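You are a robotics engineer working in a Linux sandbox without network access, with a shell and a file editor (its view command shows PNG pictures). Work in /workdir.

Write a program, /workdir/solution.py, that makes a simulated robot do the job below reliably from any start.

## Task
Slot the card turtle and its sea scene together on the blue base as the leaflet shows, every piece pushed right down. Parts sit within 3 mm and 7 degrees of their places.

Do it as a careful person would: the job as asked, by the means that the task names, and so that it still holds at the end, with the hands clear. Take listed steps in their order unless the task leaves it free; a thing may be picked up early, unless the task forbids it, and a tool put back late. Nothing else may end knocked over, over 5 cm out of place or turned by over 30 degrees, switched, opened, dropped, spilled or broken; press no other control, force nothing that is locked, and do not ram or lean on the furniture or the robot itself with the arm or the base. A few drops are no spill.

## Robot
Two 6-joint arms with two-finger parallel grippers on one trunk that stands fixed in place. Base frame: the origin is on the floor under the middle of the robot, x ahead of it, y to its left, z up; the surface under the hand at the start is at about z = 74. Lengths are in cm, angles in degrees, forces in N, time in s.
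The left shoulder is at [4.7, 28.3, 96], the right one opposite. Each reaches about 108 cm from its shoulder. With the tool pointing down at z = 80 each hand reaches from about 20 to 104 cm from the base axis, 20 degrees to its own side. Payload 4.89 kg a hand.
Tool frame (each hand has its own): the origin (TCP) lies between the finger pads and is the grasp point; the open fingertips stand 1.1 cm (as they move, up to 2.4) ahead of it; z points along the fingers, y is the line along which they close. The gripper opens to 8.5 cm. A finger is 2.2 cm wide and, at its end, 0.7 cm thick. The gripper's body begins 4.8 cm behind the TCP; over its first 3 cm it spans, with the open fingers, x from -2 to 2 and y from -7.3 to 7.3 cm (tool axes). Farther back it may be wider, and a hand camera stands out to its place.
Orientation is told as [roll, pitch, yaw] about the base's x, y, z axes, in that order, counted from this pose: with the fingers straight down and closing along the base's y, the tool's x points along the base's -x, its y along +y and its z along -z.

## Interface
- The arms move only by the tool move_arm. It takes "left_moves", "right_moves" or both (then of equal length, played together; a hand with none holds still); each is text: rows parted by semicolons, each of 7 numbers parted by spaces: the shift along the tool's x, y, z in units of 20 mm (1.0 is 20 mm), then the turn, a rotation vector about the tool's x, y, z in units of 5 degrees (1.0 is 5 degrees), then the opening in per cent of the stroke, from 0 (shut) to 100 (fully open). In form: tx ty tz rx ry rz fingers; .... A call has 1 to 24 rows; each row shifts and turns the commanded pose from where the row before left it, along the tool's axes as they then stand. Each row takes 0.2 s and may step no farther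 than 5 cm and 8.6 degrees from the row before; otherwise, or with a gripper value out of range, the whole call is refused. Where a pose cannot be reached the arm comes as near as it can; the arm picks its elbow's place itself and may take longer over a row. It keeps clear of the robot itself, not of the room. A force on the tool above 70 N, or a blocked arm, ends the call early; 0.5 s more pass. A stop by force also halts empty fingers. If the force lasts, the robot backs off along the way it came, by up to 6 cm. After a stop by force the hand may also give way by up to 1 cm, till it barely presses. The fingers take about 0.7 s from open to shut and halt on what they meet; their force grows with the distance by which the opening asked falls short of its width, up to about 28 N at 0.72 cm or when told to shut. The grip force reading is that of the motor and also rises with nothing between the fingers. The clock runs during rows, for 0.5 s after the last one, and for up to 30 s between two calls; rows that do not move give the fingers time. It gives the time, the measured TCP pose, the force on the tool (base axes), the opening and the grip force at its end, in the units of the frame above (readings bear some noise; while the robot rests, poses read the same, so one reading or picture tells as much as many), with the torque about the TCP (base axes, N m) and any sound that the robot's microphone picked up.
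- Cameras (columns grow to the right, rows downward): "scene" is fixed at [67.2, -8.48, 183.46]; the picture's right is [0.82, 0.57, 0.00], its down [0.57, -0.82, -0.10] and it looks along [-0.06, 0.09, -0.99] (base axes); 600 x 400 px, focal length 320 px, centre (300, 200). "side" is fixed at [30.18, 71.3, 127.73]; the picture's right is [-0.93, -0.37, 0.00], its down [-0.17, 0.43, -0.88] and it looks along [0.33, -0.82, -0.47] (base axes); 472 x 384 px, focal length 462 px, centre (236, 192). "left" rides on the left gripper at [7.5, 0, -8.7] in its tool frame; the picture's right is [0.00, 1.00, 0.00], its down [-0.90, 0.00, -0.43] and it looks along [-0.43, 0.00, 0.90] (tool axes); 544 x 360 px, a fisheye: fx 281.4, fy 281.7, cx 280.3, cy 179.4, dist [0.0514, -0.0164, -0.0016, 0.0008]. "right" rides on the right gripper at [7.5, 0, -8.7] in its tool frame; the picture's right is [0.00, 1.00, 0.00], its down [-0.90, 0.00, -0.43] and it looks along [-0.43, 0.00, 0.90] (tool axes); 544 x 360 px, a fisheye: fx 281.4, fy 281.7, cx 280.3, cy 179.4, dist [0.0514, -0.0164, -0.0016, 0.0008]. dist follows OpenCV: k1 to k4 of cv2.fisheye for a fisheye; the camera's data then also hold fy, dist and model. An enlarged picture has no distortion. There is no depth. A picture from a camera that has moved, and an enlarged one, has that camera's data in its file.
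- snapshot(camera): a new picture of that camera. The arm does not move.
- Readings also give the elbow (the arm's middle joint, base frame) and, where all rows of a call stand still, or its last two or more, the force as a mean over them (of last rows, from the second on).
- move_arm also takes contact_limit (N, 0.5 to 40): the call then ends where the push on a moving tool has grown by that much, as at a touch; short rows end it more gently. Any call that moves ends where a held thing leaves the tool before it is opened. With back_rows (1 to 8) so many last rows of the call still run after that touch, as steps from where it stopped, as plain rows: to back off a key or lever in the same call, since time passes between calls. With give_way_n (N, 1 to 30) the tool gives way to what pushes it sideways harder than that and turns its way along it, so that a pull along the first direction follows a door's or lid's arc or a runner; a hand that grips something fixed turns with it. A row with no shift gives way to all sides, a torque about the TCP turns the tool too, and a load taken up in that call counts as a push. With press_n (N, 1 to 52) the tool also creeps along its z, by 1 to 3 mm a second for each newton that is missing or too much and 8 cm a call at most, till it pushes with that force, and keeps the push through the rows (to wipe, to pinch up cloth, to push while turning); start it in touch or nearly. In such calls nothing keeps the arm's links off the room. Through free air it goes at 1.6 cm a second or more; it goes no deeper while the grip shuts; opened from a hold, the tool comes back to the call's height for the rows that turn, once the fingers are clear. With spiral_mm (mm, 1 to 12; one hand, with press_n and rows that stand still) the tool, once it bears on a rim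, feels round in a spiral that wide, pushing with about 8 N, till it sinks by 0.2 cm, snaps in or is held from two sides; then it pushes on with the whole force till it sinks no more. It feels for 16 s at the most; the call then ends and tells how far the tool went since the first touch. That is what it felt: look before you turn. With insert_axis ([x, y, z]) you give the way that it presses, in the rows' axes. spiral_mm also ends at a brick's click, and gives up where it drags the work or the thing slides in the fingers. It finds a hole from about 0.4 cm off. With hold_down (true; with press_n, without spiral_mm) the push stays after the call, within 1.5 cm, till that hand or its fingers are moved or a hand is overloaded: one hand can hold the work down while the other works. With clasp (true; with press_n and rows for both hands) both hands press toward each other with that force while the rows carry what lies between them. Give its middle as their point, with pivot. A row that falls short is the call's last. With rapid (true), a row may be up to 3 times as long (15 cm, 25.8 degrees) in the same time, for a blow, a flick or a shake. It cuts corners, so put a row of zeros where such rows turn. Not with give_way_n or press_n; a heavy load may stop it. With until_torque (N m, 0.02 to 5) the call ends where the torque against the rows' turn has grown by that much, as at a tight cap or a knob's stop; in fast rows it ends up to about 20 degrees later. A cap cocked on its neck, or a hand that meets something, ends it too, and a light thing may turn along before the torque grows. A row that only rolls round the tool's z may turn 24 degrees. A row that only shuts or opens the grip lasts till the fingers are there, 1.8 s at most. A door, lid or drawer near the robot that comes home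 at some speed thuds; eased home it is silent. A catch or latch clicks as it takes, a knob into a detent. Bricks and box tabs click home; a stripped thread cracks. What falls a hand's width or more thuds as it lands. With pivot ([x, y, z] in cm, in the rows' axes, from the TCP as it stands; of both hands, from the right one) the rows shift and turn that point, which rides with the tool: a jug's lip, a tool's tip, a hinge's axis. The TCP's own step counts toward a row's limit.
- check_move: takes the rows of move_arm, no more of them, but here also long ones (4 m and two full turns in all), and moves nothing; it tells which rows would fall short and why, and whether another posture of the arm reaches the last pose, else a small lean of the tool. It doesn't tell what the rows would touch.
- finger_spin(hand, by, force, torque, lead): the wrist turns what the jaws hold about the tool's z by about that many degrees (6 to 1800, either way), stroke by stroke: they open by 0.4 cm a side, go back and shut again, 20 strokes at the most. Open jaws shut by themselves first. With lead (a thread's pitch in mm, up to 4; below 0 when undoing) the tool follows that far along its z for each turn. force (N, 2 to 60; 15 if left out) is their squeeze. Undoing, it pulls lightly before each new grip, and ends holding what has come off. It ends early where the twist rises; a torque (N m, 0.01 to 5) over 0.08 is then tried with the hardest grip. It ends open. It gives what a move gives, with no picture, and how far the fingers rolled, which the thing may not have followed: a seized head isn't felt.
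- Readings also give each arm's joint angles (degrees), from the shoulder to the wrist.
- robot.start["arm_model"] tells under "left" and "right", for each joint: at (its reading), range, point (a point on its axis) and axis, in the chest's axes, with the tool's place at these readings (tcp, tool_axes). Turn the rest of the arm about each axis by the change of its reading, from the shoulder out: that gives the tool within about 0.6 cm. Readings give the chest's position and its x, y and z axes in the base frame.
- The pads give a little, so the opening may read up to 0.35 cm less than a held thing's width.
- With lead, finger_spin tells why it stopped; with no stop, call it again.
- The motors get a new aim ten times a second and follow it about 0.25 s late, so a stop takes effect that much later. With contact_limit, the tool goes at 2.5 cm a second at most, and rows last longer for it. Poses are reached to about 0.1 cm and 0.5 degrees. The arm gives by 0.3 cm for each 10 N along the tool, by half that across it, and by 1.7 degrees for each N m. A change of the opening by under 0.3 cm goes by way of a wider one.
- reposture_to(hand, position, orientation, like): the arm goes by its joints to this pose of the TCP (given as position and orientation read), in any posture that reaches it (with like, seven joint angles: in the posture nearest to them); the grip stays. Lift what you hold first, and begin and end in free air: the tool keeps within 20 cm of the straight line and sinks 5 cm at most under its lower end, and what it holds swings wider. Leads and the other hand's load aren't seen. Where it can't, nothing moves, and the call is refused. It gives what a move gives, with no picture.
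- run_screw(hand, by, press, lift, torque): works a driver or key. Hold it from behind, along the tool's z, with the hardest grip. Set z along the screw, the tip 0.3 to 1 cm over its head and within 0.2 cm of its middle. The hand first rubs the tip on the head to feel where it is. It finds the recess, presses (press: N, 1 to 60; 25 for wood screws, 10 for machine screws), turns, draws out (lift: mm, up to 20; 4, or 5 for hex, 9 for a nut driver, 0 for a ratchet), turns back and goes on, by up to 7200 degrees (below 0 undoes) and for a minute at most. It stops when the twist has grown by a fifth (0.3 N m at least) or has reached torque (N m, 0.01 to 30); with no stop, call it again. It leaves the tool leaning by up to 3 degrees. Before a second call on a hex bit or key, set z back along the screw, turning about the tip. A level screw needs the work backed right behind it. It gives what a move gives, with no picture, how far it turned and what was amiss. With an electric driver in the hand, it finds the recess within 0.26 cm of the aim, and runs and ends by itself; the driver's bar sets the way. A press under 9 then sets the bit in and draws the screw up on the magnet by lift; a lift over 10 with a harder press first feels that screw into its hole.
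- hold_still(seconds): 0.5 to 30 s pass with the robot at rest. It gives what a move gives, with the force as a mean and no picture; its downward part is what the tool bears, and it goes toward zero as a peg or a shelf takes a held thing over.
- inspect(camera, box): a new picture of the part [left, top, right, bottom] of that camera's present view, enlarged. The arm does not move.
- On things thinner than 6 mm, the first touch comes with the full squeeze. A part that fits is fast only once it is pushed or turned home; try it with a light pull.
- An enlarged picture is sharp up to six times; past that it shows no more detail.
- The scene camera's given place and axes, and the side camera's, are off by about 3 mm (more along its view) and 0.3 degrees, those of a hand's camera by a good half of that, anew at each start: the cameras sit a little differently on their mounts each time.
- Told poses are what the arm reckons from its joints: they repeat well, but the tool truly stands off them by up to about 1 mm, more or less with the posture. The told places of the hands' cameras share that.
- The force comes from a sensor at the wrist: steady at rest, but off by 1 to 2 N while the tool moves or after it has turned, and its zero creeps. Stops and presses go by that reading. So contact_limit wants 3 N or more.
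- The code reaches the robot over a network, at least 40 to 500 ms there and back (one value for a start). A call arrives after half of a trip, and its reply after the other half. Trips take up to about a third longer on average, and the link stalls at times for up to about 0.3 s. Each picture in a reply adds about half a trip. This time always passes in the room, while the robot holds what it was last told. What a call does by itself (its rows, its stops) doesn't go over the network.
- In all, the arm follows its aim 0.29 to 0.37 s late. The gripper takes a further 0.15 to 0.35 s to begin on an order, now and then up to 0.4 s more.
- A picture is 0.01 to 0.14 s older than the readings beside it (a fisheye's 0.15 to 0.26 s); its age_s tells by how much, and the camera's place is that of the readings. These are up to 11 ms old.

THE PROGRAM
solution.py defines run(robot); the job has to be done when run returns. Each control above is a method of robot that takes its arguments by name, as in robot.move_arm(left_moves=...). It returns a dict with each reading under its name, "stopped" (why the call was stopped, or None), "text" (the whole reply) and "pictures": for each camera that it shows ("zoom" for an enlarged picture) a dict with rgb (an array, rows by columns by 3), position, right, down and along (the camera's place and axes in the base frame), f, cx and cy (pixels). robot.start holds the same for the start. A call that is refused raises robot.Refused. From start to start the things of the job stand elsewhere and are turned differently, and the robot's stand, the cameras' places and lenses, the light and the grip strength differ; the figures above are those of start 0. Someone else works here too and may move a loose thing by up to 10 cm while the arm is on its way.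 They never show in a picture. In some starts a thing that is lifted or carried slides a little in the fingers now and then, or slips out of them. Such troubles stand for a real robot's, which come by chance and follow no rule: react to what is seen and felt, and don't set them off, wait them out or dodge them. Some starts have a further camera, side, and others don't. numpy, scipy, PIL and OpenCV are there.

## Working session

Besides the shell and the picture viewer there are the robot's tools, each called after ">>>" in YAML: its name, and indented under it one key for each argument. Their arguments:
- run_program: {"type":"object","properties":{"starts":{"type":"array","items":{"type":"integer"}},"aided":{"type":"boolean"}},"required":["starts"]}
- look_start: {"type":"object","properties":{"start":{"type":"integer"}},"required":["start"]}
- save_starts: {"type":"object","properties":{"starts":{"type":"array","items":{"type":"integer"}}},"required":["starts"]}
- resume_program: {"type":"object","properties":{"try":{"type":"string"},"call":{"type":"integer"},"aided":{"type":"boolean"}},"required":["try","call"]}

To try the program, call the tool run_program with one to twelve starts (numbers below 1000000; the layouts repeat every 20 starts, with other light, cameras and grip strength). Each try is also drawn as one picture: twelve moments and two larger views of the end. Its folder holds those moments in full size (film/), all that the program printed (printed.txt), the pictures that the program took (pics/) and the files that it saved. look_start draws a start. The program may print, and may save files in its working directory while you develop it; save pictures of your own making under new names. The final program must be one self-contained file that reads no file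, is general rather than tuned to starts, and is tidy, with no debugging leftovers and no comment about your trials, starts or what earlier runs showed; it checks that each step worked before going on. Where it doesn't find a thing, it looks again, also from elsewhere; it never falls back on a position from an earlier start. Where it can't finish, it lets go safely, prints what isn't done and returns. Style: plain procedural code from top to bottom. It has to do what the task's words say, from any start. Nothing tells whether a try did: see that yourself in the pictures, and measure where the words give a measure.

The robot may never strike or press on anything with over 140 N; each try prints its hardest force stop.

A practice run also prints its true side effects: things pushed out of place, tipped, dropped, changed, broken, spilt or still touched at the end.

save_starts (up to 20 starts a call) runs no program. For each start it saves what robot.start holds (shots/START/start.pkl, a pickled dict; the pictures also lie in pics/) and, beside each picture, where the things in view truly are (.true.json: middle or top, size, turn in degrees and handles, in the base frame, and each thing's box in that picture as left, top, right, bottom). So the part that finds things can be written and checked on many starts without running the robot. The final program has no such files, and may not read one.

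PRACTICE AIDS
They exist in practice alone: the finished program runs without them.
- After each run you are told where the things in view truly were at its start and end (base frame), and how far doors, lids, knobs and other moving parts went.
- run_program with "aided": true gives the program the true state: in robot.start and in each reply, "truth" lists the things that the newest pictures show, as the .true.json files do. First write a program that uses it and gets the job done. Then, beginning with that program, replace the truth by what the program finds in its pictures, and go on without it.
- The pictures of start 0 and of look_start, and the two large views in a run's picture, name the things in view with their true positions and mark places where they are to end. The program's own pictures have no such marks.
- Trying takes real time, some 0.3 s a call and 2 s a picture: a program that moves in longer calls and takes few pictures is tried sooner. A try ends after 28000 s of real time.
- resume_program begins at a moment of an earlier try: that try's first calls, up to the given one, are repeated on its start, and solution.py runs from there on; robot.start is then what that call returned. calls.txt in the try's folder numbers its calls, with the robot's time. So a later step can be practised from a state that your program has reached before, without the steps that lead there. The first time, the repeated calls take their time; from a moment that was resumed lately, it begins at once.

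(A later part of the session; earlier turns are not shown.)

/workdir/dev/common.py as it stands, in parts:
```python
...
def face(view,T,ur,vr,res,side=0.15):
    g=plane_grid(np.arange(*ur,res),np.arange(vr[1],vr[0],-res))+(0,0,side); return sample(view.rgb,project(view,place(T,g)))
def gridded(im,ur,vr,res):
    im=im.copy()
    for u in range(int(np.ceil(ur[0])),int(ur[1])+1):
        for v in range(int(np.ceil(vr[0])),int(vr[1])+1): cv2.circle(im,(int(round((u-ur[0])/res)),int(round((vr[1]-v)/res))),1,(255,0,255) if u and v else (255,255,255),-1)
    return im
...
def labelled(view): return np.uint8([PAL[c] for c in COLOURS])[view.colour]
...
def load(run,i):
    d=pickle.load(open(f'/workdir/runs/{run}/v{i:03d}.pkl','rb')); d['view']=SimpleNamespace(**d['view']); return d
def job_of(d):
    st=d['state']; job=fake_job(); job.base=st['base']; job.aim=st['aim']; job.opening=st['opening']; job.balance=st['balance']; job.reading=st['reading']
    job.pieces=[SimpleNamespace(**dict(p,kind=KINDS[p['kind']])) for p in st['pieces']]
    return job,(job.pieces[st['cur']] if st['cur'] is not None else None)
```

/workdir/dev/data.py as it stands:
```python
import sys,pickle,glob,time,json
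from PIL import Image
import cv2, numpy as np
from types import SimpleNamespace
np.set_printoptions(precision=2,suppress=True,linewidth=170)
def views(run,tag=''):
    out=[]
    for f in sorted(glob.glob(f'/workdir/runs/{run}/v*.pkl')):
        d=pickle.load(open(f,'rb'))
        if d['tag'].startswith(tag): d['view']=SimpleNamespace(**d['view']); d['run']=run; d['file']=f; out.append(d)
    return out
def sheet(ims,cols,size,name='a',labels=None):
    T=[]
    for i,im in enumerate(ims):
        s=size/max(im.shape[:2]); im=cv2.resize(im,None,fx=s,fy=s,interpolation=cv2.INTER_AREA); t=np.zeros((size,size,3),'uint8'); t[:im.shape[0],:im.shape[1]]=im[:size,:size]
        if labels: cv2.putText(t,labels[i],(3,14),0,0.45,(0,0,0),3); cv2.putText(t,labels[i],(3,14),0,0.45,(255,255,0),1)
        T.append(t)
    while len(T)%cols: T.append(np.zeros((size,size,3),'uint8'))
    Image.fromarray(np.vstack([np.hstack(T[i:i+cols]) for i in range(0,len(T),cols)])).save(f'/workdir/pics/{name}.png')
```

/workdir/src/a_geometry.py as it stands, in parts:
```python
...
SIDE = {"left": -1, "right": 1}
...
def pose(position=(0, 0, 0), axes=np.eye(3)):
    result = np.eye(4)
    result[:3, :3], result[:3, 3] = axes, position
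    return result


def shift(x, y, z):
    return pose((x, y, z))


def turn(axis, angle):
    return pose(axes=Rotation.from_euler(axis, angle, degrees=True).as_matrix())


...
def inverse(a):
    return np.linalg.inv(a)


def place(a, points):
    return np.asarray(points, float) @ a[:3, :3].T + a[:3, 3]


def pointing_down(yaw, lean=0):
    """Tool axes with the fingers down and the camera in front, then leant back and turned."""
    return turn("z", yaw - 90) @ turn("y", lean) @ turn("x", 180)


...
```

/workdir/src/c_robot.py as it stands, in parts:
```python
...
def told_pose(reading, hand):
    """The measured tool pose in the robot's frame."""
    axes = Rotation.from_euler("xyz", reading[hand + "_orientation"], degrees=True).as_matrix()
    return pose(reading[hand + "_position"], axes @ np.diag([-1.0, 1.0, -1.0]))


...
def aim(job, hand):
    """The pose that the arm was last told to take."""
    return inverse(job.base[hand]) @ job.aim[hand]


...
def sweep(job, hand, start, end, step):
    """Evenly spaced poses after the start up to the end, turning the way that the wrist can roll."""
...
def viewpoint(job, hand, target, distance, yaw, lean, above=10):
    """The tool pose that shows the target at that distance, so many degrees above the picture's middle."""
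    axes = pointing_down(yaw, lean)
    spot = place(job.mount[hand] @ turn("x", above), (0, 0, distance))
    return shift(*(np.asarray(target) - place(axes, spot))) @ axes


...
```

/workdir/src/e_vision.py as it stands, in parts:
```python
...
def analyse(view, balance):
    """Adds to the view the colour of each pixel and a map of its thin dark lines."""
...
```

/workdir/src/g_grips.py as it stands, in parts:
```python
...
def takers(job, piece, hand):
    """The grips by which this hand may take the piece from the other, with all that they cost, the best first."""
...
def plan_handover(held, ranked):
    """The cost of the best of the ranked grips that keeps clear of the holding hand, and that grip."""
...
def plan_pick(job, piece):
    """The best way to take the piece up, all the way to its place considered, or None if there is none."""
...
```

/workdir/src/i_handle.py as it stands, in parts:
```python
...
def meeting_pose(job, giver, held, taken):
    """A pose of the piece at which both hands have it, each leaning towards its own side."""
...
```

```bash
cd /workdir && cat > dev/e6.py <<'EOF'
exec(open('/workdir/dev/common.py').read())
ims=[];L=[]
for run,i in (('5',67),('5',69),('16',69),('10',69),('5',70),('5',71),('5',72),('19',68),('13',68),('16',70+16)):
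    d=load('014_start'+run,i); v=d['view']; analyse(v,d['balance']); job,p=job_of(d)
    ims.append(v.rgb); L.append(f'{run} {i} {d["tag"]}')
    if len(ims) in (2,6): ims.append(labelled(v)); L.append('')
sheet(ims,4,420,labels=L); print(v.rgb.shape)
st=pickle.load(open('/workdir/shots/0/start.pkl','rb'))
print({k:np.array(v) for k,v in st['arm_model']['right'].items()})
EOF
python dev/e6.py
```

```text
(544, 544, 3)
{'at': array([  7.99,  18.16,   0.  ,  86.24, 104.37,  89.98,   8.01]), 'range': array([[-170.,  170.],
       [ -95.,  112.],
       [   0.,    0.],
       [   2.,  164.],
       [ -66.,  273.],
       [-170.,  170.],
       [-175.,  175.]]), 'point': array([[  6.  , -42.  ,   0.  ],
       [  4.08, -28.33,   0.  ],
       [  4.08, -28.33,   0.  ],
       [ 19.02, -39.46,  40.38],
       [ 56.62, -34.18,  30.64],
       [ 54.86, -21.61,  30.64],
       [ 64.75, -20.21,  20.63]]), 'axis': array([[ 0.  ,  0.  ,  1.  ],
       [-0.14,  0.99,  0.  ],
       [ 0.  ,  0.  ,  0.  ],
       [-0.14,  0.99,  0.  ],
       [ 0.14, -0.99,  0.  ],
       [-0.99, -0.14,  0.  ],
       [-0.  ,  0.  , -1.  ]]), 'slides': array([False, False, False, False, False, False, False]), 'tcp': array([ 64.74, -20.21,   6.43]), 'tool_axes': array([[-1.,  0.,  0.],
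       [ 0.,  1.,  0.],
       [-0.,  0., -1.]])}
```

View /workdir/pics/a.png

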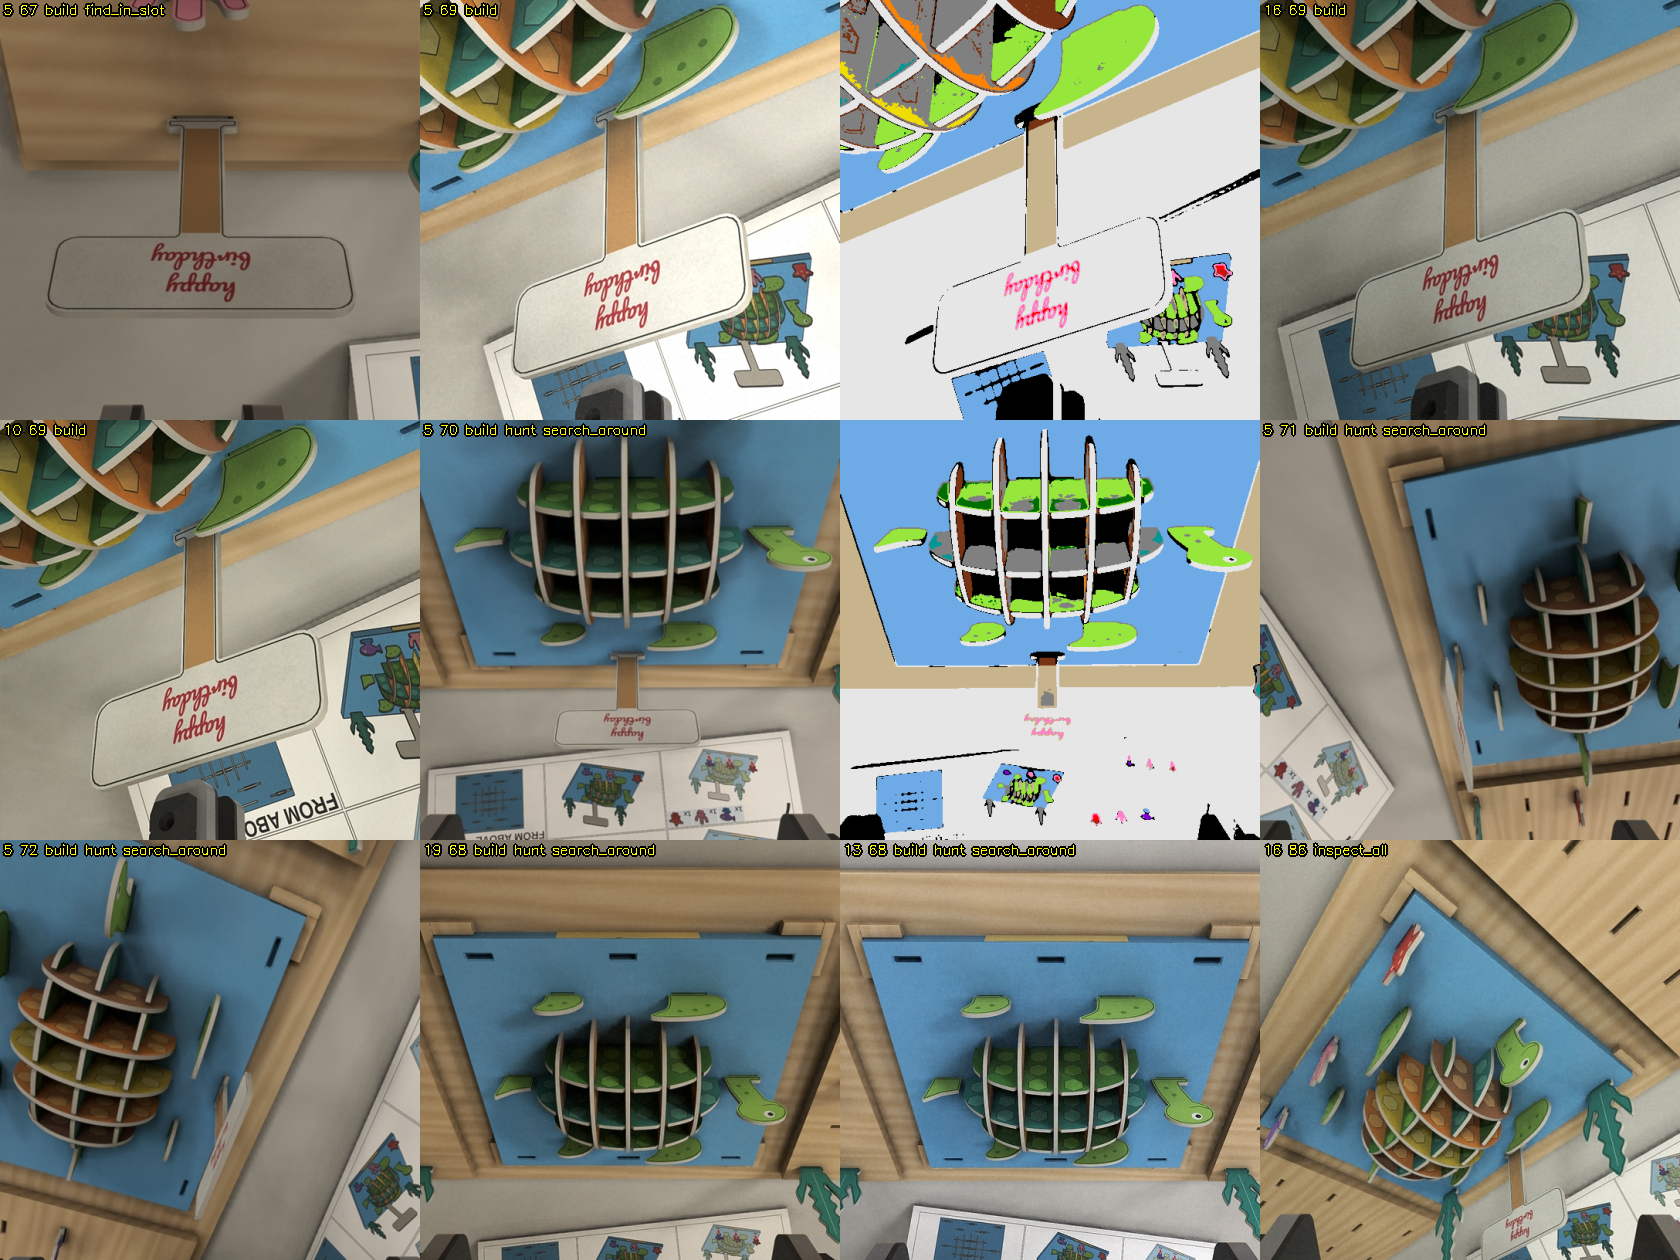

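View /workdir/runs/014_start9/film.png

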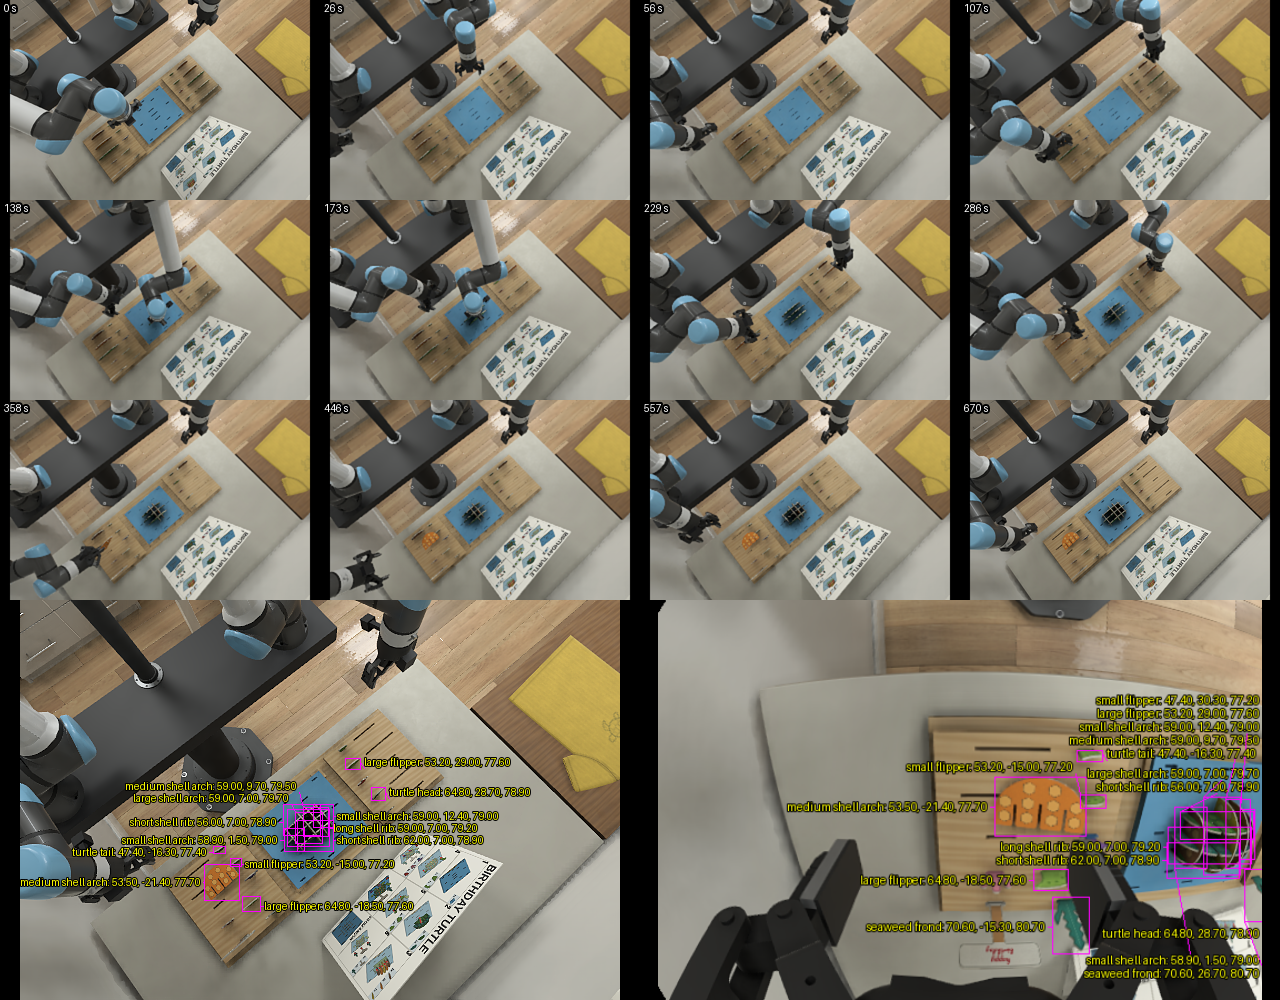

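```bash
cd /workdir && sed -n '/== medium arch \[2.7/,/put_down/p' runs/014_start9/printed.txt | head -8 | cut -c1-200; grep -n "blocked" runs/014_start9/calls.txt | head -3 | cut -c1-300; head -c 600 runs/014_start9/calls.txt; cat > dev/e6.py <<'EOF'
exec(open('/workdir/dev/common.py').read())
def fore(job,hand,goal):
    arm, g = job.arm[hand], job.base[hand] @ goal
    centre = place(g, (0, 0, -arm.hand)) - arm.root
    bearing = np.arctan2(centre[1], centre[0]) - SIDE[hand] * np.arcsin(min(1, arm.offset / np.hypot(*centre[:2])))
    across = np.array([-np.sin(bearing), np.cos(bearing), 0]); axis = np.cross(g[:3, 2], across); bend = np.linalg.norm(axis)
    w=centre - arm.wrist * axis / bend; w1=w-across*(w@across)
    return [place(inverse(job.base[hand]),x+arm.root) for x in (centre,w,w1)]
d=load('014_start9',37); job,p=job_of(d); print(d['tag'],job.arm['right'])
print('start pose',fore(job,'right',inverse(job.base['right'])@told_pose(job.robot.start,'right')), place(inverse(job.base['right']),(56.62,-34.18,126.64)))
for i in range(36,41):
    d=load('014_start9',i); job,p=job_of(d); print(i,d['tag'],aim(job,'right')[:3,3],p.last)
    if 'search' in d['tag']:
        a=aim(job,'right'); b=viewpoint(job,'right',np.r_[p.last,1],38,80,20,12)
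        for T in sweep(job,'right',a,b,4.5)[8:]: print('  ',T[:3,3],fore(job,'right',T))
        break
for nm,T in (('park',shift(37,-14,25)@pointing_down(0)),('watch tab',viewpoint(job,'right',(10.8,-10,6),34,35,20,-14)),('watch arch',viewpoint(job,'right',(5.4,0,12),34,75,20,-14)),('pick',shift(33,0,5)@pointing_down(90))): print(nm,T[:3,3],fore(job,'right',T))
d=load('014_start7',40); job,p=job_of(d); r=plan_pick(job,SimpleNamespace(**dict(vars(p),pose=pose((13.91,-3.23,0.08),np.c_[[0.08,-0.997,0],np.cross([0,0,-1],[0.08,-0.997,0]),[0,0,-1]]),standing=False)))
g=plan_handover(r.grip,takers(job,p,'left'))[1]; m=meeting_pose(job,'right',r.grip.pose,g.pose)@r.grip.pose
for b in (0,2,4,6): T=m@shift(0,0,-b); print(T[:3,3],fore(job,'right',T))
ims=[]
for run,i in (('5',67),('16',67),('16',69)):
    d=load('014_start'+run,i); v=d['view']; job,p=job_of(d); T=p.pose@turn('x',-3.4*(i==67)); ims.append(gridded(face(v,T,(-6,6),(-0.5,11.5),0.02,0.15*np.sign(place(inverse(T),v.pose[:3,3])[2])),(-6,6),(-0.5,11.5),0.02))
sheet(ims,3,600)
print(cv2.remap(np.zeros((9,9,6),'f'),np.zeros((4,4,2),'f'),None,cv2.INTER_LINEAR).shape)
EOF
python dev/e6.py
```

```text
 312 == medium arch [2.7 0. ] v35 real 466
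 317   fit find_in_slot medium arch [-0.02  0.   -0.01 -0.36  0.09  0.  ] q 2.11 s 0.95 v35
 339   fit observe medium arch [-0.25  0.02 -0.    0.    0.   -0.09] q 1.96 s 1.43 v36
 345   meet [32.21 -2.5   4.77] lean 45 taker tip [ 2.51  2.5  -0.  ] [-1.  0. -0.]
 354   stop ['build', 'hand_over', 'travel'] right stopped in row 13 (right hand): the arm was blocked (forearm on something outside); the co [33.43 -2.71 10.31] 0.31
medium arch: the right hand stopped in row 13 (right hand): the arm was blocked (forearm on something outside); the commanded pose is now the measured one
 354   meet [32.21 -2.5   4.77] lean 45 taker tip [ 2.51  2.5  -0.  ] [-1.  0. -0.]
 358   stop ['build', 'hand_over', 'travel'] right stopped in row 3 (right hand): the arm was blocked (forearm on something outside); the com [33.26 -2.64 10.02] 0.31
1 1.3 s move_arm
2 4.1 s move_arm
3 4.2 s snapshot
4 7.5 s move_arm
5 7.6 s inspect
6 11.8 s move_arm
7 11.9 s inspect
8 14.5 s move_arm
9 14.6 s inspect
10 17.9 s move_arm
11 18.0 s inspect
12 21.7 s move_arm
13 21.8 s inspect
14 26.3 s move_arm
15 26.5 s inspect
16 29.1 s move_arm
17 30.5 s move_arm
18 34.1 s move_arm
19 34.2 s inspect
20 38.2 s move_arm
21 38.3 s inspect
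22 40.9 s move_arm
23 41.0 s inspect
24 44.4 s move_arm
25 44.5 s inspect
26 48.2 s move_arm
27 48.3 s inspect
28 52.8 s move_arm
29 53.0 s inspect
30 55.7 s move_arm
31 57.0 s move_arm
32 58.4 s move_arm
33 59.8 s move_armbuild hunt search_around namespace(root=array([  6.01, -42.  ,  96.01]), length=np.float64(81.69734197314504), offset=np.float64(13.406512), wrist=np.float64(9.994027614167985), hand=np.float64(24.205010982855107))
start pose [array([27.17,  5.92, 50.34]), array([28.58, -3.98, 50.34]), array([41.85, -2.09, 50.33])] [41.15 -2.18 50.33]
36 build insert observe [ 2.7  -1.46 14.95] [2.7 0. ]
37 build hunt search_around [ 34.15 -14.02  26.74] [34.23 -2.28]
   [42.39 -6.7  26.95] [array([48.27, -9.75, 50.23]), array([ 45.33, -19.29,  49.72]), array([ 58.15, -23.24,  49.72])]
   [43.31 -5.89 26.98] [array([49.94, -8.37, 50.12]), array([ 46.73, -17.84,  50.02]), array([ 59.43, -22.14,  50.01])]
   [44.22 -5.07 27.  ] [array([51.61, -7.02, 49.97]), array([ 48.16, -16.39,  50.28]), array([ 60.74, -21.03,  50.27])]
   [45.14 -4.26 27.02] [array([53.29, -5.7 , 49.77]), array([ 49.62, -14.96,  50.5 ]), array([ 62.08, -19.9 ,  50.49])]
park [ 37. -14.  25.] [array([ 37.  , -14.  ,  49.21]), array([ 36.65, -23.99,  49.21]), array([ 50.05, -24.46,  49.19])]
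watch tab [ 21.86 -25.91  17.58] [array([ 26.61, -32.7 ,  40.32]), array([ 30.09, -41.45,  36.98]), array([ 42.55, -36.49,  36.97])]
watch arch [24.1  -5.08 23.58] [array([32.1 , -7.22, 46.32]), array([ 32.86, -17.12,  45.12]), array([ 46.23, -16.09,  45.11])]
pick [33.  0.  5.] [array([33.  ,  0.  , 29.21]), array([33.49, -9.98, 29.21]), array([46.88, -9.32, 29.19])]
[33.81 -6.14  9.25] [array([50.92, -5.54, 26.35]), array([ 47.43, -14.1 ,  30.15]), array([ 59.84, -19.17,  30.16])]
[35.22 -6.09 10.66] [array([52.34, -5.49, 27.77]), array([ 48.66, -13.89,  31.74]), array([ 60.94, -19.27,  31.75])]
[36.64 -6.04 12.07] [array([53.75, -5.44, 29.18]), array([ 49.9 , -13.68,  33.32]), array([ 62.04, -19.36,  33.33])]
[38.05 -5.99 13.49] [array([55.17, -5.39, 30.59]), array([ 51.15, -13.47,  34.9 ]), array([ 63.15, -19.44,  34.9 ])]
(4, 4, 6)
```

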